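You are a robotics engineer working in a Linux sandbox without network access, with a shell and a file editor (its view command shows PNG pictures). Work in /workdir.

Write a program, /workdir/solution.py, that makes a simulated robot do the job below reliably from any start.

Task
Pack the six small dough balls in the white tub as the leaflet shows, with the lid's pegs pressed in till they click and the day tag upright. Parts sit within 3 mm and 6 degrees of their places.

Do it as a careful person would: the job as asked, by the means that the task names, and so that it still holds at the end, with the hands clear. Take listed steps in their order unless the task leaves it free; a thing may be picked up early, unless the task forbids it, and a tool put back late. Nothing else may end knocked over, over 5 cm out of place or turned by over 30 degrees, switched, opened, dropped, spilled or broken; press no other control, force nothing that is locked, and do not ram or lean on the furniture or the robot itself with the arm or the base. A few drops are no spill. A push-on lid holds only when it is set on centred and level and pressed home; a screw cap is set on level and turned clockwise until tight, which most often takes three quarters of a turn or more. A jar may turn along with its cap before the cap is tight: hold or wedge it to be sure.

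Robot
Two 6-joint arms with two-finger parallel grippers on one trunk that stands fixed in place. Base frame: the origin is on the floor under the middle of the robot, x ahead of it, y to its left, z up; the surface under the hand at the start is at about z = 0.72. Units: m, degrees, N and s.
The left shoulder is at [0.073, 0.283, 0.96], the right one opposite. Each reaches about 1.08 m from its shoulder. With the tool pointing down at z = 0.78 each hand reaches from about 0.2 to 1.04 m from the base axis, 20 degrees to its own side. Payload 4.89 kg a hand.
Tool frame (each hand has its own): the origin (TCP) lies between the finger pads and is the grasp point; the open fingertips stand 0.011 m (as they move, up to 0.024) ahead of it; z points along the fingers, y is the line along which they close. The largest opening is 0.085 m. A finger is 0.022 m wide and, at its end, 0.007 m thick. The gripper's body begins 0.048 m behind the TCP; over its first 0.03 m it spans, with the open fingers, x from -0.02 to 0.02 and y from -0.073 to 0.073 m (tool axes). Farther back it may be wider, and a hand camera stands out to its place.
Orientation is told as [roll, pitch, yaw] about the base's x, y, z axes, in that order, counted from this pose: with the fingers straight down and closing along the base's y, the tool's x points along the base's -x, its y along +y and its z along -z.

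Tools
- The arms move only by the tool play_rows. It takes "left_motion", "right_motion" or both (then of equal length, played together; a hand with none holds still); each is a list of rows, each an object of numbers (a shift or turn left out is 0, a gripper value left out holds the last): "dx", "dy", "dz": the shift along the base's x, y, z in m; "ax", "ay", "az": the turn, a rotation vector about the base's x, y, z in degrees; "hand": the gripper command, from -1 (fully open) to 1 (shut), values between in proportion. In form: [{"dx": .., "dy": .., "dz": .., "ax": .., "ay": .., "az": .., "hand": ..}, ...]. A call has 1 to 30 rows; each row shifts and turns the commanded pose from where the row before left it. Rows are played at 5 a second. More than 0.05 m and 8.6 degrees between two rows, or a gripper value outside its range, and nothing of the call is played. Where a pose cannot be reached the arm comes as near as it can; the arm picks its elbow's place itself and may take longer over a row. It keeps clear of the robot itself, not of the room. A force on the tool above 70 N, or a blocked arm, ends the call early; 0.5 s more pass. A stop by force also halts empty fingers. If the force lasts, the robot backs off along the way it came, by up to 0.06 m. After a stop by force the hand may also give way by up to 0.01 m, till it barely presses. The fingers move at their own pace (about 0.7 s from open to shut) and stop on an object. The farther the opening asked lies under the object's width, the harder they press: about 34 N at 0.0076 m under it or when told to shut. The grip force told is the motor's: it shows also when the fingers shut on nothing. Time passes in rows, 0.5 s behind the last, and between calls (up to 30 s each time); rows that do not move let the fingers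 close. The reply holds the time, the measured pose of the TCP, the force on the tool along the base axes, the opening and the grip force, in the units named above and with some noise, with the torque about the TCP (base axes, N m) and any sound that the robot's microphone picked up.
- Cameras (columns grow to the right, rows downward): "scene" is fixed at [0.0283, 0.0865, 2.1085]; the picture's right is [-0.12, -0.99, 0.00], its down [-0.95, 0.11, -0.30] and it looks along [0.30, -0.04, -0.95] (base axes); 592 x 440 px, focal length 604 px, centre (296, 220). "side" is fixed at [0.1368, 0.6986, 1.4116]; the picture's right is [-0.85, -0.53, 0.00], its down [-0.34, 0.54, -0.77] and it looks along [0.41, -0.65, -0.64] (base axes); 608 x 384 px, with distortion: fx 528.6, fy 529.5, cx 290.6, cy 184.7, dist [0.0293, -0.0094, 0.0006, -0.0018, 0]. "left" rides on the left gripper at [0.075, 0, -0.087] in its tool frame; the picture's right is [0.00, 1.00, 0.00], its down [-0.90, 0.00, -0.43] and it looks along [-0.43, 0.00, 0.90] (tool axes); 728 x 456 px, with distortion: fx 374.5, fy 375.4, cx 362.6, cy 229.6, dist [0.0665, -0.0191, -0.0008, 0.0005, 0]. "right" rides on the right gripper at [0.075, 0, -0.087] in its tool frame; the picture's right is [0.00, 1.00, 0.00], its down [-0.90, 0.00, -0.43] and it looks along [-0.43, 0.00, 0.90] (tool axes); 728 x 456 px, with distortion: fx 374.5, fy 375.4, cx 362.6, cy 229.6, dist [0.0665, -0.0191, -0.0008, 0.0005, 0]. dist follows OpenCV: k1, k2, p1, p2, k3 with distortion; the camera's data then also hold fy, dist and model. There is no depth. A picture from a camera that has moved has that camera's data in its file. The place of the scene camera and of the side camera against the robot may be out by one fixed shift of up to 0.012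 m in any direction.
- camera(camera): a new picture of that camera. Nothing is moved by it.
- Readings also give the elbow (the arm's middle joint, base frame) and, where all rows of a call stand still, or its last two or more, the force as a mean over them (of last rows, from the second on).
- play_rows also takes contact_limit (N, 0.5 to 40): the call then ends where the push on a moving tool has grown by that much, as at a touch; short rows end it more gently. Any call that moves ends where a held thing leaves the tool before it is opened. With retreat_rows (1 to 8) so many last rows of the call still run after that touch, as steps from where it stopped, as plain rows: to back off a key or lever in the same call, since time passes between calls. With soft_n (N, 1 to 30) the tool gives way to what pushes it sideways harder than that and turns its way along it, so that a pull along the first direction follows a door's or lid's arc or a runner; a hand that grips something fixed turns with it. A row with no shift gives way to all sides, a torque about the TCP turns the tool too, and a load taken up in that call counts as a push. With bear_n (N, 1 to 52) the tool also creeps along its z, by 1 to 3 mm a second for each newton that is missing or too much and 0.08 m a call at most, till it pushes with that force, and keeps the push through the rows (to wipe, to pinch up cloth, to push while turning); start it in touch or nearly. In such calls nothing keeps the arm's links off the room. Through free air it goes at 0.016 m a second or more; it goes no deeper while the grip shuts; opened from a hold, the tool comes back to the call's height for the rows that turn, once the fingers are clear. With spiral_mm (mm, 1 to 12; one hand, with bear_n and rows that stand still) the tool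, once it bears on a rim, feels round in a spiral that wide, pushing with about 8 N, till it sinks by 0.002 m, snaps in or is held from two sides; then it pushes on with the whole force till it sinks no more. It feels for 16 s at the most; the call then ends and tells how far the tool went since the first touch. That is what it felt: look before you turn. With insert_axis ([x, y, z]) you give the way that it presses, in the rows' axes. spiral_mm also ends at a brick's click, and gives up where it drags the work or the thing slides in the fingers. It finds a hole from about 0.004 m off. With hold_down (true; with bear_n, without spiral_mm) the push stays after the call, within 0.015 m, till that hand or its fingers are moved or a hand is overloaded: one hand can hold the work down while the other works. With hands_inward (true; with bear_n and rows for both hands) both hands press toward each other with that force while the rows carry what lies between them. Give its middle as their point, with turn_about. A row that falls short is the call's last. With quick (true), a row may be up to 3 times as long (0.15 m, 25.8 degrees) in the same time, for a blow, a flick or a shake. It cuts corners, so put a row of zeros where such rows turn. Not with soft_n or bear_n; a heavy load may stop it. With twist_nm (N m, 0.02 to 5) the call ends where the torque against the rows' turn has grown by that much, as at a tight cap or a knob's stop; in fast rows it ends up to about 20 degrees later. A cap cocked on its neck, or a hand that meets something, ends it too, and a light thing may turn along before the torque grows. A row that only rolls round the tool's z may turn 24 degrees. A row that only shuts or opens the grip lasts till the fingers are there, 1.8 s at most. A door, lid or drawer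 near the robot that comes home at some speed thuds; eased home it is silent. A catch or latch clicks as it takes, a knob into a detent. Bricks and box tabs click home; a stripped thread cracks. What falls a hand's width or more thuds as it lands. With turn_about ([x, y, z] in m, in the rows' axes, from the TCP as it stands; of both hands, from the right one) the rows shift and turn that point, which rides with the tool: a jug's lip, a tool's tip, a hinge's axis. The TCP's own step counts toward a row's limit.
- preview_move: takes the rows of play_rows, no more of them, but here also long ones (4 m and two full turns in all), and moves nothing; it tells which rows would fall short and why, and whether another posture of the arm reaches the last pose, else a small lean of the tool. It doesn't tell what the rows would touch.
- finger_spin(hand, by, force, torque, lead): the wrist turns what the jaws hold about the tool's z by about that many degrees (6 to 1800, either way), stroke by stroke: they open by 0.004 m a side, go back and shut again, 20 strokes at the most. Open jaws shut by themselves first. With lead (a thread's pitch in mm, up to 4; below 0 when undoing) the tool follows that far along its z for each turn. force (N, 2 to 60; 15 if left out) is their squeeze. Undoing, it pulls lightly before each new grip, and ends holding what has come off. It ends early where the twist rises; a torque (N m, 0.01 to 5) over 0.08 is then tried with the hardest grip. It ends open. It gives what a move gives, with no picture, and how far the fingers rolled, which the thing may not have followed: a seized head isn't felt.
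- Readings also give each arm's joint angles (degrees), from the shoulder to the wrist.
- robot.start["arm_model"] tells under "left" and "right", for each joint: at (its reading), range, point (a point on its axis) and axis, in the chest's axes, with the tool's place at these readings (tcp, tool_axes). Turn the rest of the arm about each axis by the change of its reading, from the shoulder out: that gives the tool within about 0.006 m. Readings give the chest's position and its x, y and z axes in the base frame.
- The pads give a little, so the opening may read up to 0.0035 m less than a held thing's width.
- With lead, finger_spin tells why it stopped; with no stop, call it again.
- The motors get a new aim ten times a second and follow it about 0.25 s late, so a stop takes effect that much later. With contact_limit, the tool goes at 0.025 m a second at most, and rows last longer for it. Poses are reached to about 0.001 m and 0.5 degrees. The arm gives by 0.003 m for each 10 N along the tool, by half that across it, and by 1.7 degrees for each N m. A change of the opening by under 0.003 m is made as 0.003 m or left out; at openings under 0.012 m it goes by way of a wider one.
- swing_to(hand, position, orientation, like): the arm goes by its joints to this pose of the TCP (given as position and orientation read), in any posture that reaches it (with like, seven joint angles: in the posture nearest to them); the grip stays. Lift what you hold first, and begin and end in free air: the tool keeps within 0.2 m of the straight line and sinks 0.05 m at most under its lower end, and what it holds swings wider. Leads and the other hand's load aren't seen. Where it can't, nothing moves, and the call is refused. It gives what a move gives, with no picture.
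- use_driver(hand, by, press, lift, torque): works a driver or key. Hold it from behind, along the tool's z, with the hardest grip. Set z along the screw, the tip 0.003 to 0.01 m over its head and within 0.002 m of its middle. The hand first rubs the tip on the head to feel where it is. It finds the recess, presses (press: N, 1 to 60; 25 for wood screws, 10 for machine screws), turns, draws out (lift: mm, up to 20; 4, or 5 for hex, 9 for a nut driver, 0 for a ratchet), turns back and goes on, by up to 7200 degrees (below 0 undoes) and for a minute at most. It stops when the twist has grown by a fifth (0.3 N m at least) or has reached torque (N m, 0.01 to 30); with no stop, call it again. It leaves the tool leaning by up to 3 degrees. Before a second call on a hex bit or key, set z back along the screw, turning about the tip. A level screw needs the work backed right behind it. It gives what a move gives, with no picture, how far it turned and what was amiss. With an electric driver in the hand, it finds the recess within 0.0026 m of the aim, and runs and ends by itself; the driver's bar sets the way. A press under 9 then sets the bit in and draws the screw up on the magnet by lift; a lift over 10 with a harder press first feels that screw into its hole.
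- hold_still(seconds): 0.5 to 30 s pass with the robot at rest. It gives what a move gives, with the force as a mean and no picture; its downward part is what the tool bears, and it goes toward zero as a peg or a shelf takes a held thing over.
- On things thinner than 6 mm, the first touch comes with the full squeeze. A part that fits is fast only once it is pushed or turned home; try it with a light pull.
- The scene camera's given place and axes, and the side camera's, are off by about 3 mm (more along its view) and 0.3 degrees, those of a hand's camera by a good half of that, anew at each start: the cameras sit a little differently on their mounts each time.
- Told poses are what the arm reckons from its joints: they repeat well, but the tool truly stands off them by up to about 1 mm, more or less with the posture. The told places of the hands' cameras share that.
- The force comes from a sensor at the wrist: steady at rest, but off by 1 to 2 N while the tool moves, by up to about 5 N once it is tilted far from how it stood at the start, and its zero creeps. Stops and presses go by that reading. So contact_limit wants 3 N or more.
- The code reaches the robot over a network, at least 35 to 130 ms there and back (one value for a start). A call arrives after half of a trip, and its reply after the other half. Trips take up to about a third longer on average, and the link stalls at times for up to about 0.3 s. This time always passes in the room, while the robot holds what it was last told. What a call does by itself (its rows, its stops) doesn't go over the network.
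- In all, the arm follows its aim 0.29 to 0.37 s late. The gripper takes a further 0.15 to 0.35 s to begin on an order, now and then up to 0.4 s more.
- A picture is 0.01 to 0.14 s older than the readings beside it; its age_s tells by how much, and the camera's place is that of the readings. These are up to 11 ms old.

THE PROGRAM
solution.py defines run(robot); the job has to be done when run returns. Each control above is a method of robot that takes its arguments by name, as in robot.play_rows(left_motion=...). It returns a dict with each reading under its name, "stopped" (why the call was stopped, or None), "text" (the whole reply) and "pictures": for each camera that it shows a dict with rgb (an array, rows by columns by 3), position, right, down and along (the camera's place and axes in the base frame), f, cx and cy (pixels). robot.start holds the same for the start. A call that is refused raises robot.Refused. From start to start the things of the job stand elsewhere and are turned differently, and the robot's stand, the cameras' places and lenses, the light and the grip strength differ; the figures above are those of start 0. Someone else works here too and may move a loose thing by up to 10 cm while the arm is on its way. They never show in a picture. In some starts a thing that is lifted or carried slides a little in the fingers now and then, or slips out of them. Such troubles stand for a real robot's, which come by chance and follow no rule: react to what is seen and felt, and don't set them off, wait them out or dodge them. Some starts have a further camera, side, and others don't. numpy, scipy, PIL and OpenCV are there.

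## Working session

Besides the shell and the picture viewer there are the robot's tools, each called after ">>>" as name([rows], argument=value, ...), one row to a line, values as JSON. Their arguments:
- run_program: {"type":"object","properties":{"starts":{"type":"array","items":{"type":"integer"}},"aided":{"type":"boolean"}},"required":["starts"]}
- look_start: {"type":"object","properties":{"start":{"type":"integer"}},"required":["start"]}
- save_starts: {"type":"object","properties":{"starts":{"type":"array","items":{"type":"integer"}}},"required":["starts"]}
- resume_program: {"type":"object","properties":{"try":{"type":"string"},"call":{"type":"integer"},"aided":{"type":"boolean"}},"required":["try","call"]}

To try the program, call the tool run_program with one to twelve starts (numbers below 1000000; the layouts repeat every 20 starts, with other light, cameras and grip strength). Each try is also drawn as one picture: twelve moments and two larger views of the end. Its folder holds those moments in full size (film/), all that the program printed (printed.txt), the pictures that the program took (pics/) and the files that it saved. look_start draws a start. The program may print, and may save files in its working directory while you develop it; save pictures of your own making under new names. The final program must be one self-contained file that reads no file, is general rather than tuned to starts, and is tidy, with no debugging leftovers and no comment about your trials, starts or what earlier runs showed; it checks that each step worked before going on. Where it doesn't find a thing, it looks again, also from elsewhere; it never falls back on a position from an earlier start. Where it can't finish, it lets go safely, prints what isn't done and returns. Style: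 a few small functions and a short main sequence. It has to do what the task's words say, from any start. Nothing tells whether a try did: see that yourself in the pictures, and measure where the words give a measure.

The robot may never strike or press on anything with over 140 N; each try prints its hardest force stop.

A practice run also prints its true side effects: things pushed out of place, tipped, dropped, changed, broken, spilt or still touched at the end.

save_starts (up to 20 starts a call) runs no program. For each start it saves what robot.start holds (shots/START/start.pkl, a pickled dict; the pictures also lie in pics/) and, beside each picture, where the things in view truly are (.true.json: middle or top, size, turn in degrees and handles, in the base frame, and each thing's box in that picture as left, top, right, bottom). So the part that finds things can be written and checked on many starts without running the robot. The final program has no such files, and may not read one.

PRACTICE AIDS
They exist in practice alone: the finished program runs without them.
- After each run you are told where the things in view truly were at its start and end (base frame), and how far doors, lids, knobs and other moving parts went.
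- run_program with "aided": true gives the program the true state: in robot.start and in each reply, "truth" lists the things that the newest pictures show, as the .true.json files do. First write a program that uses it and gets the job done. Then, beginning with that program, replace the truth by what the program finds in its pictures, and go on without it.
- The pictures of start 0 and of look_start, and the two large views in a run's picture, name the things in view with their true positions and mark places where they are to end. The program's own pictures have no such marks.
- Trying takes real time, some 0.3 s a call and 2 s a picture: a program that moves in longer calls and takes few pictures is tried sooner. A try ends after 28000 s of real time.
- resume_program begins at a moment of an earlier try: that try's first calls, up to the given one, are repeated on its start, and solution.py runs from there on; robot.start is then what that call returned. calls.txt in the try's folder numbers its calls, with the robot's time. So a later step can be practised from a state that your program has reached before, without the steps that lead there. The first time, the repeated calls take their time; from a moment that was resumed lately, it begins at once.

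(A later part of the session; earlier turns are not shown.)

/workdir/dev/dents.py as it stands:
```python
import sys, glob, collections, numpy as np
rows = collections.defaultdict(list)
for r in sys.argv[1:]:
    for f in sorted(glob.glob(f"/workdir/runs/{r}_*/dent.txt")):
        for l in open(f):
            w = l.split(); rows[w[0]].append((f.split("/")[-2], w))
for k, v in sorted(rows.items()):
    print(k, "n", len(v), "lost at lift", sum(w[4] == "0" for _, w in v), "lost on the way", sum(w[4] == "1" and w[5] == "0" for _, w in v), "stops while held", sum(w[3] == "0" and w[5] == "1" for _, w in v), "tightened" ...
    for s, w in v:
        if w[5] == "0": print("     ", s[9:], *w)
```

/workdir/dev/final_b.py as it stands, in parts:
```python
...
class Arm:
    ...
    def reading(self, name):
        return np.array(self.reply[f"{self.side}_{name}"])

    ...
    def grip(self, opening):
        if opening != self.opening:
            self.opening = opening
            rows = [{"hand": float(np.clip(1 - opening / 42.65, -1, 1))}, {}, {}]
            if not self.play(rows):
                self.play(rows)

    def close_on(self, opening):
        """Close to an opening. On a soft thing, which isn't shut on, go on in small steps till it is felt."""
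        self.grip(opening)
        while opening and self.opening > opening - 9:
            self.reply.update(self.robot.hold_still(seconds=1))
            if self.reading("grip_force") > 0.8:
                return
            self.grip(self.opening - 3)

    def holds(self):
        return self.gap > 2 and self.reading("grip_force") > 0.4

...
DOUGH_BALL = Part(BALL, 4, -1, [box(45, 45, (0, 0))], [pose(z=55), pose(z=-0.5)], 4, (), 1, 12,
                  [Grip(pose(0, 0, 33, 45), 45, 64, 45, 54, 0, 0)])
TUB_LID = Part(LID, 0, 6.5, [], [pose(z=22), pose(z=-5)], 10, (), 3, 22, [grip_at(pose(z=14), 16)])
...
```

```bash
cd /workdir; python3 dev/dents.py 066; cat dev/dent.py; tail -30 runs/066_start313/solution.py; sed -n 540,566p src/4_job.py
```

```text
45 n 113 lost at lift 0 lost on the way 3 stops while held 13 tightened 2 force [1.2 1.3 2.1 2.8 3.9]
      505 45 0 4 0 1 0 44.8 0.1 : 46.1 2.8
      505 45 3 1 0 1 0 44.4 0.0 : 46.1 4.1
      507 45 2 3 0 1 0 44.9 0.1 : 45.6 1.6
46 n 100 lost at lift 0 lost on the way 3 stops while held 1 tightened 1 force [0.7 1.3 1.9 2.4 3.5]
      504 46 3 1 0 1 0 46.4 0.1 : 47.6 2.1
      505 46 2 0 0 1 0 45.6 0.0 : 46.3 2.6
      507 46 4 0 0 1 0 46.0 0.1 : 46.8 2.3
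46.7 n 105 lost at lift 9 lost on the way 5 stops while held 3 tightened 12 force [0.7 0.8 1.4 1.8 2.7]
      313 46.7 2 3 1 0 0 47.2 0.3 : 47.2 1.0
      313 46.7 5 5 1 1 0 46.8 0.4 : 46.8 1.6
      500 46.7 4 4 0 1 0 44.8 0.0 : 45.8 2.2
      502 46.7 3 3 0 0 0 56.0 0.4 : 48.0 2.7
      503 46.7 3 0 1 0 0 44.3 0.1 : 46.4 0.1 45.6 0.0 44.3 0.0
      503 46.7 3 1 1 0 0 44.3 0.0 : 46.4 0.1 45.6 0.1 44.3 0.1
      503 46.7 3 2 1 0 0 44.3 0.0 : 46.4 0.1 45.6 0.1 44.3 0.1
      503 46.7 3 3 1 0 0 44.3 0.1 : 46.4 0.1 45.6 0.1 44.3 0.1
      503 46.7 3 4 1 0 0 44.3 0.1 : 46.4 0.0 45.6 0.1 44.3 0.0
      503 46.7 3 5 1 0 0 44.3 0.0 : 46.4 0.0 45.6 0.1 44.3 0.1
      504 46.7 5 0 0 1 0 46.4 0.0 : 53.2 9.0
      506 46.7 3 5 1 0 0 47.3 0.4 : 47.3 1.0
      507 46.7 0 2 0 1 0 46.4 0.1 : 47.2 2.0
      507 46.7 3 5 0 1 0 46.0 0.1 : 46.4 1.6

def log(*a): pass
def travelled(a): pass
def note(*a): pass
def six(*a): return ""
def run(robot):
    reply = dict(robot.start)
    balls = [np.array(t["centre"]) * 1000 for t in robot.start["truth"] if t["name"] == "small dough ball"]
    arm = Arm(robot, "left", reply)
    rng = np.random.default_rng(int(balls[0][0] * 10 + balls[0][1]) + SEED)
    order = rng.permutation(len(CONDITIONS))
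    def show(): return f"{arm.gap:.1f} {arm.reading('grip_force')}"
    names = []
    for i, c in enumerate(balls):
        opening = CONDITIONS[order[i % len(order)]]
        names.append(f"{opening}@{c[0]:.0f},{c[1]:.0f}")
        for trial in range(TRIALS):
            hand = pose(c[0], c[1], c[2] + 16.5 + rng.normal() * 0.3, rng.uniform(-60, 10)) @ pose(*rng.normal(size=2) * 0.3)
            if trial == 0:
                if not arm.reaches([hand]): break
                arm.travel(hand @ pose(z=50)); arm.grip(64); arm.go(hand, step=12)
            elif not arm.move(hand): break
            out = []
            for closer in (0, 1.3, 2.6):
                if closer: arm.grip(51)
                arm.grip(opening - closer); reply.update(robot.hold_still(seconds=1)); out.append(show())
                if arm.reading("grip_force") > 0.9: break
            ok = arm.move(raised(hand, 20), step=8); low = arm.holds()
            if low:
                up = raised(hand, 62); far = pose(0, -260) @ up @ pose(yaw=-20)
                ok &= arm.move(up, step=15); ok &= arm.move(far); ok &= arm.move(up); 
            mid = show(); held = arm.holds()
            arm.move(raised(hand, 20), step=15); arm.move(hand, step=8); arm.grip(64)
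            with open("dent.txt", "a") as f: print(opening, i, trial, int(ok), int(low), int(held), mid, ":", *out, file=f)
            if low and not held: break
        arm.move(arm.pose @ pose(z=50))
    print(*names)
    arm = Arm(robot, "left", reply)
    rng = np.random.default_rng(int(balls[0][0] * 10 + balls[0][1]) + SEED)
    order = rng.permutation(len(CONDITIONS))
    def show(): return f"{arm.gap:.1f} {arm.reading('grip_force')}"
    names = []
    for i, c in enumerate(balls):
        opening = CONDITIONS[order[i % len(order)]]
        names.append(f"{opening}@{c[0]:.0f},{c[1]:.0f}")
        for trial in range(TRIALS):
            hand = pose(c[0], c[1], c[2] + 16.5 + rng.normal() * 0.3, rng.uniform(-60, 10)) @ pose(*rng.normal(size=2) * 0.3)
            if trial == 0:
                if not arm.reaches([hand]): break
                arm.travel(hand @ pose(z=50)); arm.grip(64); arm.go(hand, step=12)
            elif not arm.move(hand): break
            out = []
            for closer in (0, 1.3, 2.6):
                if closer: arm.grip(51)
                arm.grip(opening - closer); reply.update(robot.hold_still(seconds=1)); out.append(show())
                if arm.reading("grip_force") > 0.9: break
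            ok = arm.move(raised(hand, 20), step=8); low = arm.holds()
            if low:
                up = raised(hand, 62); far = pose(0, -260) @ up @ pose(yaw=-20)
                ok &= arm.move(up, step=15); ok &= arm.move(far); ok &= arm.move(up); 
            mid = show(); held = arm.holds()
            arm.move(raised(hand, 20), step=15); arm.move(hand, step=8); arm.grip(64)
            with open("dent.txt", "a") as f: print(opening, i, trial, int(ok), int(low), int(held), mid, ":", *out, file=f)
            if low and not held: break
        arm.move(arm.pose @ pose(z=50))
    print(*names)
TRIALS, SEED = 6, 2
        raise Failed("it is not where it was")
    return seen


def pick(job, part, T, grip):
    """Take up the part that the working hand is just above."""
    arm, hand = job.arm, T @ grip.hand
    arm.grip(grip.wide)
    tare = arm.weight()
    end = hand @ pose(z=-0.7 - grip.deeper)
    arm.feel([hand @ pose(z=22), end], min(part.touch, 5))
    if arm.distance_to(end) > grip.deeper + 3.5:
        job.avoid(arm.pose, grip.wide)
        raise Failed("something is in the fingers' way")
    if arm.distance_to(end) > 5:  # a link may rest on the tub's rim: with the fingers closer, they sink further
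        arm.grip(grip.width + 1)
        arm.move(end, step=2, contact_limit=5)
        log("  caged", round(arm.gap, 1), round(arm.distance_to(end), 1))  #D
    arm.close_on(grip.tight)
    log("  gripped", arm.opening, round(arm.gap, 1), arm.reading("grip_force"), arm.reading("force")); grasped(arm)  #D
    offset = numbers(inv(hand) @ arm.pose)
    arm.load = Load(part, grip, inv(grip.hand @ pose(offset[X], 0, offset[Z])), T)
    arm.check_hold()
    del job.missed[-1:]
    practice_drop(job)  #D
    lift(job, tare)
```

```bash
cd /workdir; python3 - <<'EOF'
p='src/3_arm.py'; s=open(p).read()
old=s[s.index("    def close_on(self, opening):"):s.index("    def holds(self):")]
new='''    def close_on(self, opening):
        """Close to an opening. A soft thing, which isn't shut on, is taken anew, a little closer, till it is felt."""
        self.grip(opening)
        for closer in (1.3, 2.6, 5, 8) if opening else ():
            self.reply.update(self.robot.hold_still(seconds=1))
            if self.reading("grip_force") > 0.9:
                return
            self.grip(opening + 5)
            self.grip(opening - closer)

'''
open(p,'w').write(s.replace(old,new))
p='src/4_job.py'; s=open(p).read()
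assert s.count("45), 45, 64, 45, 54, 0, 0)")==1
open(p,'w').write(s.replace("45), 45, 64, 45, 54, 0, 0)","45), 45, 64, 46, 54, 0, 0)"))
EOF
./build.sh final; diff solution.py dev/final_b.py; awk 'length>120' solution.py | wc -l; python3 -c "import ast;ast.parse(open('solution.py').read())"; cp solution.py dev/final_c.py; cp -r src dev/src_v13
```

```text
1493 solution.py
627c627
<         """Close to an opening. A soft thing, which isn't shut on, is taken anew, a little closer, till it is felt."""
---
>         """Close to an opening. On a soft thing, which isn't shut on, go on in small steps till it is felt."""
629c629
<         for closer in (1.3, 2.6, 5, 8) if opening else ():
---
>         while opening and self.opening > opening - 9:
631c631
<             if self.reading("grip_force") > 0.9:
---
>             if self.reading("grip_force") > 0.8:
633,634c633
<             self.grip(opening + 5)
<             self.grip(opening - closer)
---
>             self.grip(self.opening - 3)
709c708
<                   [Grip(pose(0, 0, 33, 45), 45, 64, 46, 54, 0, 0)])
---
>                   [Grip(pose(0, 0, 33, 45), 45, 64, 45, 54, 0, 0)])
0
```

>>> run_program(starts=[320,321,322,323,324,325,326,327,328,329])

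```text
start 320: the program ran to its end; ended at 918 s after 594 calls; force stops 0; side effects: none; picture: runs/067_start320/film.png
truly, at the start (base frame, m): white dough tub middle [0.534, -0.037, 0.746], turned -93.0 degrees; long divider middle [0.393, -0.035, 0.743], turned -91.0 degrees; short divider middle [0.357, -0.034, 0.743], turned -91.0 degrees; short divider middle [0.321, -0.034, 0.743], turned -91.0 degrees; small dough ball middle [0.374, 0.264, 0.741], turned 86.0 degrees; small dough ball middle [0.369, 0.184, 0.741], turned 136.0 degrees; small dough ball middle [0.454, 0.258, 0.741], turned -174.0 degrees; small dough ball middle [0.449, 0.178, 0.741], turned -124.0 degrees; small dough ball middle [0.534, 0.253, 0.741], turned -74.0 degrees; small dough ball middle [0.528, 0.173, 0.741], turned -24.0 degrees; blue tub lid middle [0.48, -0.286, 0.736], turned -2.0 degrees; yellow day tag middle [0.286, -0.299, 0.748], turned -86.0 degrees; red locking peg middle [0.279, -0.202, 0.741], turned 94.0 degrees; red locking peg middle [0.282, -0.245, 0.741], turned 94.0 degrees; leaflet middle [0.783, -0.092, 0.841], turned -87.0 degrees; brown takeaway box lid flap middle [0.54, -0.437, 0.721], turned to 0.0 degrees (shut 90.0, open 0.0)
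truly, at the end (base frame, m): white dough tub middle [0.531, -0.039, 0.746], turned -93.0 degrees; long divider middle [0.541, -0.04, 0.741], turned -93.0 degrees; short divider middle [0.538, -0.076, 0.741], turned 177.0 degrees; short divider middle [0.542, -0.004, 0.741], turned 177.0 degrees; small dough ball middle [0.583, 0.03, 0.741], turned 38.0 degrees; small dough ball middle [0.573, -0.114, 0.741], turned 102.0 degrees; small dough ball middle [0.578, -0.042, 0.741], turned 138.0 degrees; small dough ball middle [0.499, -0.109, 0.741], turned 112.0 degrees; small dough ball middle [0.508, 0.034, 0.741], turned -123.0 degrees; small dough ball middle [0.503, -0.038, 0.741], turned -58.0 degrees; blue tub lid middle [0.54, -0.04, 0.781], turned 86.0 degrees; yellow day tag middle [0.452, -0.034, 0.753], turned -94.0 degrees; red locking peg middle [0.533, -0.163, 0.775], turned 76.0 degrees; red locking peg middle [0.547, 0.084, 0.775], turned 90.0 degrees; brown takeaway box left back ear middle [0.417, -0.639, 0.721], turned to 0.0 degrees (shut 90.0, open 0.0); brown takeaway box left lid wing middle [0.428, -0.532, 0.721], turned to 0.0 degrees (shut 90.0, open 0.0)
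truly, parts that move: brown takeaway box lid flap turns from 90 (shut) to 0 (open) degrees: 0 at the start, 0 to 0 on the way, 0 at the end; brown takeaway box left back ear turns from 90 (shut) to 0 (open) degrees: 0 at the start, 0 to 0 on the way, 0 at the end; brown takeaway box left lid wing turns from 90 (shut) to 0 (open) degrees: 0 at the start, 0 to 0 on the way, 0 at the end
dough ball: it is not where it was; looking again
The tub is packed.

start 321: the program ran to its end; ended at 1104 s after 658 calls; force stops 0; side effects: db ball2 broken; picture: runs/067_start321/film.png
truly, at the start (base frame, m): white dough tub middle [0.668, -0.076, 0.746], turned -96.0 degrees; long divider middle [0.512, -0.093, 0.743], turned -81.0 degrees; short divider middle [0.476, -0.098, 0.743], turned -81.0 degrees; short divider middle [0.44, -0.104, 0.743], turned -81.0 degrees; small dough ball middle [0.504, 0.255, 0.741], turned 79.0 degrees; small dough ball middle [0.489, 0.176, 0.741], turned 129.0 degrees; small dough ball middle [0.583, 0.24, 0.741], turned 179.0 degrees; small dough ball middle [0.568, 0.162, 0.741], turned -131.0 degrees; small dough ball middle [0.661, 0.225, 0.741], turned -81.0 degrees; small dough ball middle [0.646, 0.147, 0.741], turned -31.0 degrees; blue tub lid middle [0.638, -0.32, 0.736], turned 1.0 degrees; yellow day tag middle [0.456, -0.37, 0.748], turned -89.0 degrees; red locking peg middle [0.455, -0.273, 0.741], turned 91.0 degrees; red locking peg middle [0.456, -0.316, 0.741], turned 91.0 degrees; brown takeaway box lid flap middle [0.69, -0.487, 0.721], turned to 0.0 degrees (shut 90.0, open 0.0); oiled steel tray middle [0.575, 0.201, 0.724], turned -101.0 degrees
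truly, at the end (base frame, m): white dough tub middle [0.665, -0.075, 0.746], turned -96.0 degrees; long divider middle [0.674, -0.076, 0.741], turned -96.0 degrees; short divider middle [0.67, -0.112, 0.741], turned 174.0 degrees; short divider middle [0.678, -0.04, 0.741], turned 174.0 degrees; small dough ball middle [0.718, -0.008, 0.741], turned 27.0 degrees; small dough ball middle [0.645, 0.0, 0.741], turned 93.0 degrees; small dough ball middle [0.639, -0.071, 0.741], turned 40.0 degrees; small dough ball middle [0.629, -0.143, 0.741], turned -167.0 degrees; small dough ball middle [0.71, -0.079, 0.741], turned -131.0 degrees; small dough ball middle [0.703, -0.151, 0.741], turned -66.0 degrees; blue tub lid middle [0.674, -0.075, 0.781], turned 84.0 degrees; yellow day tag middle [0.586, -0.066, 0.753], turned -96.0 degrees; red locking peg middle [0.687, 0.047, 0.775], turned 84.0 degrees; red locking peg middle [0.661, -0.199, 0.775], turned 85.0 degrees; brown takeaway box left lid wing middle [0.578, -0.582, 0.721], turned to 0.0 degrees (shut 90.0, open 0.0); brown takeaway box left back ear middle [0.567, -0.689, 0.721], turned to 0.0 degrees (shut 90.0, open 0.0)
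truly, parts that move: brown takeaway box lid flap turns from 90 (shut) to 0 (open) degrees: 0 at the start, 0 to 0 on the way, 0 at the end; brown takeaway box left lid wing turns from 90 (shut) to 0 (open) degrees: 0 at the start, 0 to 0 on the way, 0 at the end; brown takeaway box left back ear turns from 90 (shut) to 0 (open) degrees: 0 at the start, 0 to 0 on the way, 0 at the end; brown takeaway box lid turns from 90 (shut) to 0 (open) degrees: 0 at the start, 0 to 0 on the way, 0 at the end
The tub is packed.

start 322: the program ran to its end; ended at 920 s after 546 calls; force stops 0; side effects: none; picture: runs/067_start322/film.png
truly, at the start (base frame, m): white dough tub middle [0.465, -0.004, 0.746], turned -86.0 degrees; long divider middle [0.332, 0.014, 0.743], turned -86.0 degrees; short divider middle [0.296, 0.012, 0.743], turned -86.0 degrees; short divider middle [0.261, 0.01, 0.743], turned -86.0 degrees; small dough ball middle [0.275, 0.29, 0.741], turned 122.0 degrees; small dough ball middle [0.317, 0.222, 0.741], turned 172.0 degrees; small dough ball middle [0.343, 0.332, 0.741], turned -138.0 degrees; small dough ball middle [0.385, 0.264, 0.741], turned -88.0 degrees; small dough ball middle [0.411, 0.374, 0.741], turned -38.0 degrees; small dough ball middle [0.453, 0.306, 0.741], turned 12.0 degrees; blue tub lid middle [0.434, -0.247, 0.736], turned -3.0 degrees; yellow day tag middle [0.239, -0.233, 0.748], turned -87.0 degrees; red locking peg middle [0.234, -0.136, 0.741], turned 93.0 degrees; red locking peg middle [0.236, -0.179, 0.741], turned 93.0 degrees; leaflet middle [0.733, 0.096, 0.841], turned -97.0 degrees; rice dough plug middle [0.575, 0.645, 0.737], turned 90.0 degrees
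truly, at the end (base frame, m): white dough tub middle [0.462, -0.007, 0.746], turned -86.0 degrees; long divider middle [0.471, -0.006, 0.741], turned -86.0 degrees; short divider middle [0.474, -0.042, 0.741], turned -176.0 degrees; short divider middle [0.469, 0.03, 0.741], turned -176.0 degrees; small dough ball middle [0.431, 0.063, 0.741], turned 81.0 degrees; small dough ball middle [0.513, -0.075, 0.741], turned 146.0 degrees; small dough ball middle [0.435, -0.009, 0.741], turned 165.0 degrees; small dough ball middle [0.44, -0.081, 0.741], turned -129.0 degrees; small dough ball middle [0.504, 0.067, 0.741], turned -94.0 degrees; small dough ball middle [0.508, -0.003, 0.741], turned -29.0 degrees; blue tub lid middle [0.472, -0.007, 0.781], turned 94.0 degrees; yellow day tag middle [0.383, -0.011, 0.753], turned -86.0 degrees; red locking peg middle [0.463, 0.118, 0.775], turned 52.0 degrees; red locking peg middle [0.479, -0.13, 0.775], turned 52.0 degrees; brown takeaway box back wall middle [0.49, -0.588, 0.721], turned to -0.0 degrees (shut 90.0, open 0.0); brown takeaway box left back ear middle [0.367, -0.589, 0.721], turned to 0.0 degrees (shut 90.0, open 0.0)
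truly, parts that move: brown takeaway box back wall turns from 90 (shut) to 0 (open) degrees: -0 at the start, -0 to -0 on the way, -0 at the end; brown takeaway box left back ear turns from 90 (shut) to 0 (open) degrees: 0 at the start, 0 to 0 on the way, 0 at the end; brown takeaway box lid flap turns from 90 (shut) to 0 (open) degrees: 0 at the start, 0 to 0 on the way, 0 at the end; brown takeaway box lid turns from 90 (shut) to 0 (open) degrees: 0 at the start, 0 to 0 on the way, 0 at the end; brown takeaway box left lid wing turns from 90 (shut) to 0 (open) degrees: 0 at the start, 0 to 0 on the way, 0 at the end
The tub is packed.

start 323: the program ran to its end; ended at 973 s after 586 calls; force stops 1, the hardest at 96 N; side effects: none; picture: runs/067_start323/film.png
truly, at the start (base frame, m): white dough tub middle [0.567, 0.01, 0.746], turned -95.0 degrees; long divider middle [0.416, 0.064, 0.743], turned -89.0 degrees; short divider middle [0.38, 0.063, 0.743], turned -89.0 degrees; short divider middle [0.344, 0.063, 0.743], turned -89.0 degrees; small dough ball middle [0.452, 0.345, 0.741], turned 79.0 degrees; small dough ball middle [0.437, 0.267, 0.741], turned 129.0 degrees; small dough ball middle [0.53, 0.33, 0.741], turned 179.0 degrees; small dough ball middle [0.515, 0.252, 0.741], turned -131.0 degrees; small dough ball middle [0.609, 0.315, 0.741], turned -81.0 degrees; small dough ball middle [0.594, 0.237, 0.741], turned -31.0 degrees; blue tub lid middle [0.544, -0.241, 0.736], turned -5.0 degrees; yellow day tag middle [0.359, -0.28, 0.748], turned -76.0 degrees; red locking peg middle [0.336, -0.186, 0.741], turned 104.0 degrees; red locking peg middle [0.346, -0.228, 0.741], turned 104.0 degrees; oiled steel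 tray middle [0.523, 0.291, 0.724], turned -101.0 degrees; peg holder middle [0.349, -0.239, 0.729], turned -76.0 degrees
truly, at the end (base frame, m): white dough tub middle [0.564, 0.006, 0.746], turned -96.0 degrees; long divider middle [0.574, 0.005, 0.741], turned -96.0 degrees; short divider middle [0.57, -0.03, 0.741], turned 174.0 degrees; short divider middle [0.578, 0.041, 0.741], turned 174.0 degrees; small dough ball middle [0.545, 0.08, 0.741], turned 14.0 degrees; small dough ball middle [0.604, -0.069, 0.741], turned 79.0 degrees; small dough ball middle [0.617, 0.074, 0.741], turned 128.0 degrees; small dough ball middle [0.53, -0.061, 0.741], turned 174.0 degrees; small dough ball middle [0.537, 0.009, 0.741], turned -131.0 degrees; small dough ball middle [0.611, 0.002, 0.741], turned -81.0 degrees; blue tub lid middle [0.574, 0.006, 0.781], turned 84.0 degrees; yellow day tag middle [0.486, 0.014, 0.753], turned -96.0 degrees; red locking peg middle [0.561, -0.118, 0.775], turned 84.0 degrees; red locking peg middle [0.586, 0.129, 0.775], turned 83.0 degrees; brown takeaway box left back ear middle [0.467, -0.589, 0.721], turned to 0.0 degrees (shut 90.0, open 0.0); brown takeaway box left side middle [0.467, -0.697, 0.721], turned to 0.0 degrees (shut 90.0, open 0.0)
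truly, parts that move: brown takeaway box left back ear turns from 90 (shut) to 0 (open) degrees: 0 at the start, 0 to 0 on the way, 0 at the end; brown takeaway box left lid wing turns from 90 (shut) to 0 (open) degrees: 0 at the start, 0 to 0 on the way, 0 at the end; brown takeaway box lid flap turns from 90 (shut) to 0 (open) degrees: 0 at the start, 0 to 0 on the way, 0 at the end; brown takeaway box left side turns from 90 (shut) to 0 (open) degrees: 0 at the start, 0 to 0 on the way, 0 at the end
The tub is packed.

start 324: the program ran to its end; ended at 1016 s after 647 calls; force stops 0; side effects: none; picture: runs/067_start324/film.png
truly, at the start (base frame, m): white dough tub middle [0.439, 0.0, 0.746], turned -89.0 degrees; long divider middle [0.314, -0.042, 0.743], turned -90.0 degrees; short divider middle [0.279, -0.041, 0.743], turned -90.0 degrees; short divider middle [0.243, -0.041, 0.743], turned -90.0 degrees; small dough ball middle [0.301, 0.323, 0.741], turned 86.0 degrees; small dough ball middle [0.295, 0.243, 0.741], turned 136.0 degrees; small dough ball middle [0.38, 0.317, 0.741], turned -174.0 degrees; small dough ball middle [0.375, 0.238, 0.741], turned -124.0 degrees; small dough ball middle [0.46, 0.312, 0.741], turned -74.0 degrees; small dough ball middle [0.455, 0.232, 0.741], turned -24.0 degrees; blue tub lid middle [0.478, -0.243, 0.736], turned 0.0 degrees; yellow day tag middle [0.278, -0.28, 0.748], turned -84.0 degrees; red locking peg middle [0.267, -0.183, 0.741], turned 96.0 degrees; red locking peg middle [0.272, -0.226, 0.741], turned 96.0 degrees; oiled steel tray middle [0.378, 0.278, 0.724], turned -94.0 degrees; rice dough plug middle [0.575, 0.645, 0.737], turned 90.0 degrees
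truly, at the end (base frame, m): white dough tub middle [0.438, -0.003, 0.746], turned -88.0 degrees; long divider middle [0.447, -0.002, 0.741], turned -88.0 degrees; short divider middle [0.448, -0.039, 0.741], turned -178.0 degrees; short divider middle [0.446, 0.033, 0.741], turned -178.0 degrees; small dough ball middle [0.486, -0.074, 0.741], turned 58.0 degrees; small dough ball middle [0.411, -0.075, 0.741], turned 107.0 degrees; small dough ball middle [0.484, -0.002, 0.741], turned 147.0 degrees; small dough ball middle [0.41, -0.003, 0.741], turned -153.0 degrees; small dough ball middle [0.483, 0.07, 0.741], turned -119.0 degrees; small dough ball middle [0.408, 0.068, 0.741], turned -53.0 degrees; blue tub lid middle [0.447, -0.003, 0.781], turned 91.0 degrees; yellow day tag middle [0.359, -0.005, 0.753], turned -88.0 degrees; red locking peg middle [0.45, -0.126, 0.775], turned 67.0 degrees; red locking peg middle [0.444, 0.122, 0.775], turned 172.0 degrees; brown takeaway box back wall middle [0.49, -0.588, 0.721], turned to -0.0 degrees (shut 90.0, open 0.0); brown takeaway box left back ear middle [0.367, -0.589, 0.721], turned to 0.0 degrees (shut 90.0, open 0.0)
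truly, parts that move: brown takeaway box left lid wing turns from 90 (shut) to 0 (open) degrees: 0 at the start, 0 to 0 on the way, 0 at the end; brown takeaway box lid turns from 90 (shut) to 0 (open) degrees: 0 at the start, 0 to 0 on the way, 0 at the end; brown takeaway box lid flap turns from 90 (shut) to 0 (open) degrees: 0 at the start, 0 to 0 on the way, 0 at the end; brown takeaway box back wall turns from 90 (shut) to 0 (open) degrees: -0 at the start, -0 to -0 on the way, -0 at the end; brown takeaway box left back ear turns from 90 (shut) to 0 (open) degrees: 0 at the start, 0 to 0 on the way, 0 at the end
dough ball: the right arm was stopped on its way; looking again
The tub is packed.

start 325: the program ran to its end; ended at 1011 s after 620 calls; force stops 0; side effects: none; picture: runs/067_start325/film.png
truly, at the start (base frame, m): white dough tub middle [0.553, -0.075, 0.746], turned -94.0 degrees; long divider middle [0.41, -0.069, 0.743], turned -92.0 degrees; short divider middle [0.374, -0.068, 0.743], turned -92.0 degrees; short divider middle [0.338, -0.067, 0.743], turned -92.0 degrees; small dough ball middle [0.422, 0.212, 0.741], turned 121.0 degrees; small dough ball middle [0.463, 0.143, 0.741], turned 171.0 degrees; small dough ball middle [0.49, 0.253, 0.741], turned -139.0 degrees; small dough ball middle [0.532, 0.185, 0.741], turned -89.0 degrees; small dough ball middle [0.559, 0.295, 0.741], turned -39.0 degrees; small dough ball middle [0.6, 0.226, 0.741], turned 11.0 degrees; blue tub lid middle [0.605, -0.332, 0.736], turned -5.0 degrees; yellow day tag middle [0.354, -0.316, 0.748], turned -90.0 degrees; red locking peg middle [0.355, -0.219, 0.741], turned 90.0 degrees; red locking peg middle [0.355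, -0.262, 0.741], turned 90.0 degrees; oiled steel tray middle [0.511, 0.219, 0.724], turned -59.0 degrees; peg holder middle [0.355, -0.274, 0.729], turned -90.0 degrees
truly, at the end (base frame, m): white dough tub middle [0.551, -0.077, 0.746], turned -94.0 degrees; long divider middle [0.56, -0.078, 0.741], turned -94.0 degrees; short divider middle [0.558, -0.114, 0.741], turned 177.0 degrees; short divider middle [0.563, -0.042, 0.741], turned 176.0 degrees; small dough ball middle [0.528, -0.003, 0.741], turned 85.0 degrees; small dough ball middle [0.601, -0.008, 0.741], turned 137.0 degrees; small dough ball middle [0.597, -0.08, 0.741], turned 173.0 degrees; small dough ball middle [0.523, -0.076, 0.741], turned -123.0 degrees; small dough ball middle [0.592, -0.151, 0.741], turned -88.0 degrees; small dough ball middle [0.519, -0.147, 0.741], turned -37.0 degrees; blue tub lid middle [0.561, -0.077, 0.781], turned 86.0 degrees; yellow day tag middle [0.472, -0.072, 0.753], turned -94.0 degrees; red locking peg middle [0.552, -0.201, 0.775], turned 71.0 degrees; red locking peg middle [0.568, 0.046, 0.775], turned 73.0 degrees; brown takeaway box left lid wing middle [0.478, -0.582, 0.721], turned to 0.0 degrees (shut 90.0, open 0.0); brown takeaway box left back ear middle [0.467, -0.689, 0.721], turned to 0.0 degrees (shut 90.0, open 0.0)
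truly, parts that move: brown takeaway box left lid wing turns from 90 (shut) to 0 (open) degrees: 0 at the start, 0 to 0 on the way, 0 at the end; brown takeaway box left back ear turns from 90 (shut) to 0 (open) degrees: 0 at the start, 0 to 0 on the way, 0 at the end; brown takeaway box lid flap turns from 90 (shut) to 0 (open) degrees: 0 at the start, 0 to 0 on the way, 0 at the end; brown takeaway box lid turns from 90 (shut) to 0 (open) degrees: 0 at the start, 0 to 0 on the way, 0 at the end
dough ball: it is not between the fingers; looking again
The tub is packed.

start 326: the program ran to its end; ended at 956 s after 579 calls; force stops 0; side effects: none; picture: runs/067_start326/film.png
truly, at the start (base frame, m): white dough tub middle [0.623, -0.054, 0.746], turned -86.0 degrees; long divider middle [0.469, -0.077, 0.743], turned -81.0 degrees; short divider middle [0.433, -0.083, 0.743], turned -81.0 degrees; short divider middle [0.398, -0.088, 0.743], turned -81.0 degrees; small dough ball middle [0.498, 0.272, 0.741], turned 86.0 degrees; small dough ball middle [0.492, 0.193, 0.741], turned 136.0 degrees; small dough ball middle [0.578, 0.267, 0.741], turned -174.0 degrees; small dough ball middle [0.572, 0.187, 0.741], turned -124.0 degrees; small dough ball middle [0.657, 0.261, 0.741], turned -74.0 degrees; small dough ball middle [0.652, 0.182, 0.741], turned -24.0 degrees; blue tub lid middle [0.587, -0.295, 0.736], turned 2.0 degrees; yellow day tag middle [0.393, -0.327, 0.748], turned -88.0 degrees; red locking peg middle [0.389, -0.23, 0.741], turned 92.0 degrees; red locking peg middle [0.391, -0.273, 0.741], turned 92.0 degrees; oiled steel tray middle [0.575, 0.227, 0.724], turned -94.0 degrees; rice dough plug middle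 [0.725, 0.595, 0.737], turned 90.0 degrees
truly, at the end (base frame, m): white dough tub middle [0.623, -0.054, 0.746], turned -86.0 degrees; long divider middle [0.632, -0.054, 0.741], turned -86.0 degrees; short divider middle [0.635, -0.09, 0.741], turned -176.0 degrees; short divider middle [0.629, -0.017, 0.741], turned -176.0 degrees; small dough ball middle [0.595, -0.057, 0.741], turned 45.0 degrees; small dough ball middle [0.663, 0.02, 0.741], turned 110.0 degrees; small dough ball middle [0.59, 0.015, 0.741], turned 159.0 degrees; small dough ball middle [0.6, -0.129, 0.741], turned -149.0 degrees; small dough ball middle [0.668, -0.052, 0.741], turned -115.0 degrees; small dough ball middle [0.674, -0.124, 0.741], turned -50.0 degrees; blue tub lid middle [0.632, -0.053, 0.781], turned 94.0 degrees; yellow day tag middle [0.544, -0.059, 0.753], turned -86.0 degrees; red locking peg middle [0.641, -0.177, 0.775], turned 81.0 degrees; red locking peg middle [0.623, 0.07, 0.775], turned 97.0 degrees; brown takeaway box left back ear middle [0.517, -0.639, 0.721], turned to 0.0 degrees (shut 90.0, open 0.0); brown takeaway box left lid wing middle [0.528, -0.532, 0.721], turned to 0.0 degrees (shut 90.0, open 0.0)
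truly, parts that move: brown takeaway box left back ear turns from 90 (shut) to 0 (open) degrees: 0 at the start, 0 to 0 on the way, 0 at the end; brown takeaway box left lid wing turns from 90 (shut) to 0 (open) degrees: 0 at the start, 0 to 0 on the way, 0 at the end; brown takeaway box lid flap turns from 90 (shut) to 0 (open) degrees: 0 at the start, 0 to 0 on the way, 0 at the end
The tub is packed.

start 327: the program ran to its end; ended at 977 s after 644 calls; force stops 0; side effects: none; picture: runs/067_start327/film.png
truly, at the start (base frame, m): white dough tub middle [0.606, -0.145, 0.746], turned -99.0 degrees; long divider middle [0.446, -0.129, 0.743], turned -92.0 degrees; short divider middle [0.41, -0.128, 0.743], turned -92.0 degrees; short divider middle [0.374, -0.127, 0.743], turned -92.0 degrees; small dough ball middle [0.519, 0.186, 0.741], turned 78.0 degrees; small dough ball middle [0.502, 0.108, 0.741], turned 128.0 degrees; small dough ball middle [0.597, 0.169, 0.741], turned 178.0 degrees; small dough ball middle [0.58, 0.091, 0.741], turned -132.0 degrees; small dough ball middle [0.675, 0.153, 0.741], turned -82.0 degrees; small dough ball middle [0.659, 0.075, 0.741], turned -32.0 degrees; blue tub lid middle [0.595, -0.39, 0.736], turned 0.0 degrees; yellow day tag middle [0.4, -0.404, 0.748], turned -88.0 degrees; red locking peg middle [0.397, -0.308, 0.741], turned 92.0 degrees; red locking peg middle [0.398, -0.351, 0.741], turned 92.0 degrees; brown takeaway box lid flap middle [0.64, -0.537, 0.721], turned to 0.0 degrees (shut 90.0, open 0.0); oiled steel tray middle [0.589, 0.13, 0.724], turned -102.0 degrees
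truly, at the end (base frame, m): white dough tub middle [0.602, -0.147, 0.746], turned -99.0 degrees; long divider middle [0.611, -0.148, 0.741], turned -99.0 degrees; short divider middle [0.605, -0.184, 0.741], turned 171.0 degrees; short divider middle [0.617, -0.113, 0.741], turned 171.0 degrees; small dough ball middle [0.658, -0.083, 0.741], turned 39.0 degrees; small dough ball middle [0.647, -0.154, 0.741], turned 89.0 degrees; small dough ball middle [0.562, -0.213, 0.741], turned 139.0 degrees; small dough ball middle [0.635, -0.224, 0.741], turned -143.0 degrees; small dough ball middle [0.587, -0.071, 0.741], turned -122.0 degrees; small dough ball middle [0.574, -0.142, 0.741], turned -70.0 degrees; blue tub lid middle [0.611, -0.148, 0.781], turned 81.0 degrees; yellow day tag middle [0.523, -0.134, 0.753], turned -100.0 degrees; red locking peg middle [0.631, -0.026, 0.775], turned 84.0 degrees; red locking peg middle [0.591, -0.271, 0.775], turned 98.0 degrees; brown takeaway box left lid wing middle [0.528, -0.632, 0.721], turned to 0.0 degrees (shut 90.0, open 0.0); brown takeaway box left back ear middle [0.517, -0.739, 0.721], turned to 0.0 degrees (shut 90.0, open 0.0)
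truly, parts that move: brown takeaway box lid flap turns from 90 (shut) to 0 (open) degrees: 0 at the start, 0 to 0 on the way, 0 at the end; brown takeaway box left back ear turns from 90 (shut) to 0 (open) degrees: 0 at the start, 0 to 0 on the way, 0 at the end; brown takeaway box left lid wing turns from 90 (shut) to 0 (open) degrees: 0 at the start, 0 to 0 on the way, 0 at the end
dough ball: it is not between the fingers; looking again
The tub is packed.

start 328: the program ran to its end; ended at 927 s after 596 calls; force stops 0; side effects: none; picture: runs/067_start328/film.png
truly, at the start (base frame, m): white dough tub middle [0.581, -0.065, 0.746], turned -95.0 degrees; long divider middle [0.426, -0.056, 0.743], turned -107.0 degrees; short divider middle [0.392, -0.045, 0.743], turned -107.0 degrees; short divider middle [0.358, -0.035, 0.743], turned -107.0 degrees; small dough ball middle [0.407, 0.255, 0.741], turned 79.0 degrees; small dough ball middle [0.392, 0.177, 0.741], turned 129.0 degrees; small dough ball middle [0.486, 0.24, 0.741], turned 179.0 degrees; small dough ball middle [0.471, 0.162, 0.741], turned -131.0 degrees; small dough ball middle [0.564, 0.225, 0.741], turned -81.0 degrees; small dough ball middle [0.549, 0.147, 0.741], turned -31.0 degrees; blue tub lid middle [0.543, -0.324, 0.736], turned -10.0 degrees; yellow day tag middle [0.359, -0.348, 0.748], turned -84.0 degrees; red locking peg middle [0.349, -0.251, 0.741], turned 96.0 degrees; red locking peg middle [0.353, -0.294, 0.741], turned 96.0 degrees; peg holder middle [0.355, -0.306, 0.729], turned -84.0 degrees; oiled steel tray middle [0.478, 0.201, 0.724], turned -101.0 degrees
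truly, at the end (base frame, m): white dough tub middle [0.579, -0.066, 0.746], turned -95.0 degrees; long divider middle [0.589, -0.067, 0.741], turned -95.0 degrees; short divider middle [0.585, -0.103, 0.741], turned 175.0 degrees; short divider middle [0.592, -0.031, 0.741], turned 175.0 degrees; small dough ball middle [0.632, 0.002, 0.741], turned 29.0 degrees; small dough ball middle [0.546, -0.136, 0.741], turned 94.0 degrees; small dough ball middle [0.626, -0.071, 0.741], turned 129.0 degrees; small dough ball middle [0.62, -0.142, 0.741], turned 118.0 degrees; small dough ball middle [0.558, 0.008, 0.741], turned -131.0 degrees; small dough ball middle [0.552, -0.063, 0.741], turned -65.0 degrees; blue tub lid middle [0.588, -0.067, 0.781], turned 85.0 degrees; yellow day tag middle [0.5, -0.06, 0.753], turned -95.0 degrees; red locking peg middle [0.599, 0.056, 0.775], turned 92.0 degrees; red locking peg middle [0.578, -0.191, 0.775], turned 92.0 degrees; brown takeaway box left lid wing middle [0.478, -0.582, 0.721], turned to 0.0 degrees (shut 90.0, open 0.0); brown takeaway box left back ear middle [0.467, -0.689, 0.721], turned to 0.0 degrees (shut 90.0, open 0.0)
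truly, parts that move: brown takeaway box left lid wing turns from 90 (shut) to 0 (open) degrees: 0 at the start, 0 to 0 on the way, 0 at the end; brown takeaway box lid flap turns from 90 (shut) to 0 (open) degrees: 0 at the start, 0 to 0 on the way, 0 at the end; brown takeaway box lid turns from 90 (shut) to 0 (open) degrees: 0 at the start, 0 to 0 on the way, 0 at the end; brown takeaway box left back ear turns from 90 (shut) to 0 (open) degrees: 0 at the start, 0 to 0 on the way, 0 at the end
dough ball: it is not where it was; looking again
The tub is packed.

start 329: the program ran to its end; ended at 900 s after 560 calls; force stops 0; side effects: none; picture: runs/067_start329/film.png
truly, at the start (base frame, m): white dough tub middle [0.446, -0.13, 0.746], turned -86.0 degrees; long divider middle [0.317, -0.134, 0.743], turned -86.0 degrees; short divider middle [0.281, -0.136, 0.743], turned -86.0 degrees; short divider middle [0.245, -0.139, 0.743], turned -86.0 degrees; small dough ball middle [0.305, 0.174, 0.741], turned 104.0 degrees; small dough ball middle [0.325, 0.096, 0.741], turned 154.0 degrees; small dough ball middle [0.383, 0.193, 0.741], turned -156.0 degrees; small dough ball middle [0.402, 0.115, 0.741], turned -106.0 degrees; small dough ball middle [0.461, 0.212, 0.741], turned -56.0 degrees; small dough ball middle [0.48, 0.134, 0.741], turned -6.0 degrees; blue tub lid middle [0.447, -0.386, 0.736], turned -2.0 degrees; yellow day tag middle [0.238, -0.379, 0.748], turned -96.0 degrees; red locking peg middle [0.248, -0.282, 0.741], turned 84.0 degrees; red locking peg middle [0.243, -0.325, 0.741], turned 84.0 degrees; oiled steel tray middle [0.393, 0.154, 0.724], turned -76.0 degrees; brown takeaway box lid flap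 middle [0.49, -0.537, 0.721], turned to 0.0 degrees (shut 90.0, open 0.0)
truly, at the end (base frame, m): white dough tub middle [0.446, -0.132, 0.746], turned -86.0 degrees; long divider middle [0.455, -0.131, 0.741], turned -86.0 degrees; short divider middle [0.457, -0.167, 0.741], turned -176.0 degrees; short divider middle [0.452, -0.095, 0.741], turned -176.0 degrees; small dough ball middle [0.497, -0.2, 0.741], turned 93.0 degrees; small dough ball middle [0.424, -0.206, 0.741], turned 142.0 degrees; small dough ball middle [0.493, -0.128, 0.741], turned 179.0 degrees; small dough ball middle [0.418, -0.134, 0.741], turned -116.0 degrees; small dough ball middle [0.486, -0.057, 0.741], turned -82.0 degrees; small dough ball middle [0.413, -0.062, 0.741], turned -32.0 degrees; blue tub lid middle [0.455, -0.131, 0.781], turned 94.0 degrees; yellow day tag middle [0.367, -0.137, 0.753], turned -86.0 degrees; red locking peg middle [0.464, -0.255, 0.775], turned 87.0 degrees; red locking peg middle [0.446, -0.008, 0.775], turned 103.0 degrees; red seal ring middle [0.495, 0.575, 0.724], turned 90.0 degrees; brown takeaway box left lid wing middle [0.378, -0.632, 0.721], turned to 0.0 degrees (shut 90.0, open 0.0)
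truly, parts that move: brown takeaway box lid flap turns from 90 (shut) to 0 (open) degrees: 0 at the start, 0 to 0 on the way, 0 at the end; brown takeaway box left lid wing turns from 90 (shut) to 0 (open) degrees: 0 at the start, 0 to 0 on the way, 0 at the end; brown takeaway box lid turns from 90 (shut) to 0 (open) degrees: 0 at the start, 0 to 0 on the way, 0 at the end
The tub is packed.
```

```bash
cd /workdir; cmp solution.py dev/final_c.py && echo same; ls runs/067_start323 | head; grep -n -i "stop" runs/067_start323/calls.txt | head; head -c 1500 runs/067_start323/calls.txt; echo; cat runs/067_start323/printed.txt; ls dev
```

```text
same
calls.txt
film
film.png
pics
printed.txt
solution.py
1 1.1 s play_rows
2 5.0 s play_rows
3 6.1 s play_rows
4 9.0 s play_rows
5 9.1 s camera
6 10.5 s preview_move
7 15.0 s play_rows
8 15.0 s camera
9 16.8 s play_rows
10 16.8 s camera
11 18.7 s play_rows
12 18.8 s camera
13 23.4 s preview_move
14 25.3 s play_rows
15 25.4 s camera
16 27.1 s play_rows
17 27.1 s camera
18 29.1 s play_rows
19 29.1 s camera
20 34.8 s play_rows
21 39.5 s play_rows
22 39.6 s preview_move
23 44.1 s play_rows
24 44.1 s camera
25 47.4 s play_rows
26 47.5 s camera
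27 50.8 s play_rows
28 50.9 s camera
29 52.5 s play_rows
30 52.6 s camera
31 55.9 s play_rows
32 56.0 s camera
33 58.1 s play_rows
34 62.8 s play_rows
35 62.9 s preview_move
36 67.6 s play_rows
37 67.7 s camera
38 71.0 s play_rows
39 71.0 s camera
40 74.4 s play_rows
41 74.4 s camera
42 76.1 s play_rows
43 76.2 s camera
44 79.5 s play_rows
45 79.5 s camera
46 81.8 s play_rows
47 86.3 s play_rows
48 86.3 s camera
49 88.1 s preview_move
50 93.0 s play_rows
51 93.1 s camera
52 94.8 s play_rows
53 94.9 s camera
54 96.8 s play_rows
55 96.9 s camera
56 116.4 s preview_move
57 119.7 s play_rows
58 121.8 s play_rows
59 121.9 s camera
60 124.0 s play_rows
61 124.1 s camera
62 125.1 s preview_move
63 125.2 s preview_move
64 130.5 s play_rows
65 132.6 s play_rows
66 132.7 s camera
67 135.4 s play_rows
68 135.5 s camera
69 137.7 s play_rows
70 138.8 s hold_still
71 140.2 s play_rows
72 143.5 s play_rows
73 145.4 s play_rows
74 146.9 s play_rows
75 148.0 s hold_still
76 149.7 s play_rows
77 151.6 s play_rows
7
The tub is packed.
b1.py
b2.py
b3.py
b4.py
b5.py
b6.py
b7.py
base.py
c1.pkl
c1.py
c2.py
c3.py
dent.py
dents.py
e1.py
e2.py
e3.py
ed.py
exp_043.py
f1.py
final_a.py
final_b.py
final_c.py
geo.py
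mont.py
off.py
p1.py
p2.py
p3.py
p4.py
p5.py
p6.py
p7.py
probe1.py
probe2.py
probe3.py
probe4.py
probe5.py
probe6.py
probe7.py
q1.py
q2.py
q3.py
q4.py
q5.py
r1.py
r2.py
r3.py
r4.py
r5.py
r6.py
r7.py
resume.py
sheet.py
small.pkl
src_v1
src_v10
src_v11
src_v12
src_v13
src_v2
src_v3
src_v4
src_v5
src_v6
src_v7
src_v8
src_v9
t1.py
t2.py
t3.py
t4.py
t5.py
t6.py
t7.py
t8.py
t9.py
tools.py
u1.py
u2.py
u3.py
u4.py
u5.py
v0.py
w1.py
w2.png
w2.py
w3.py
w4.py
```

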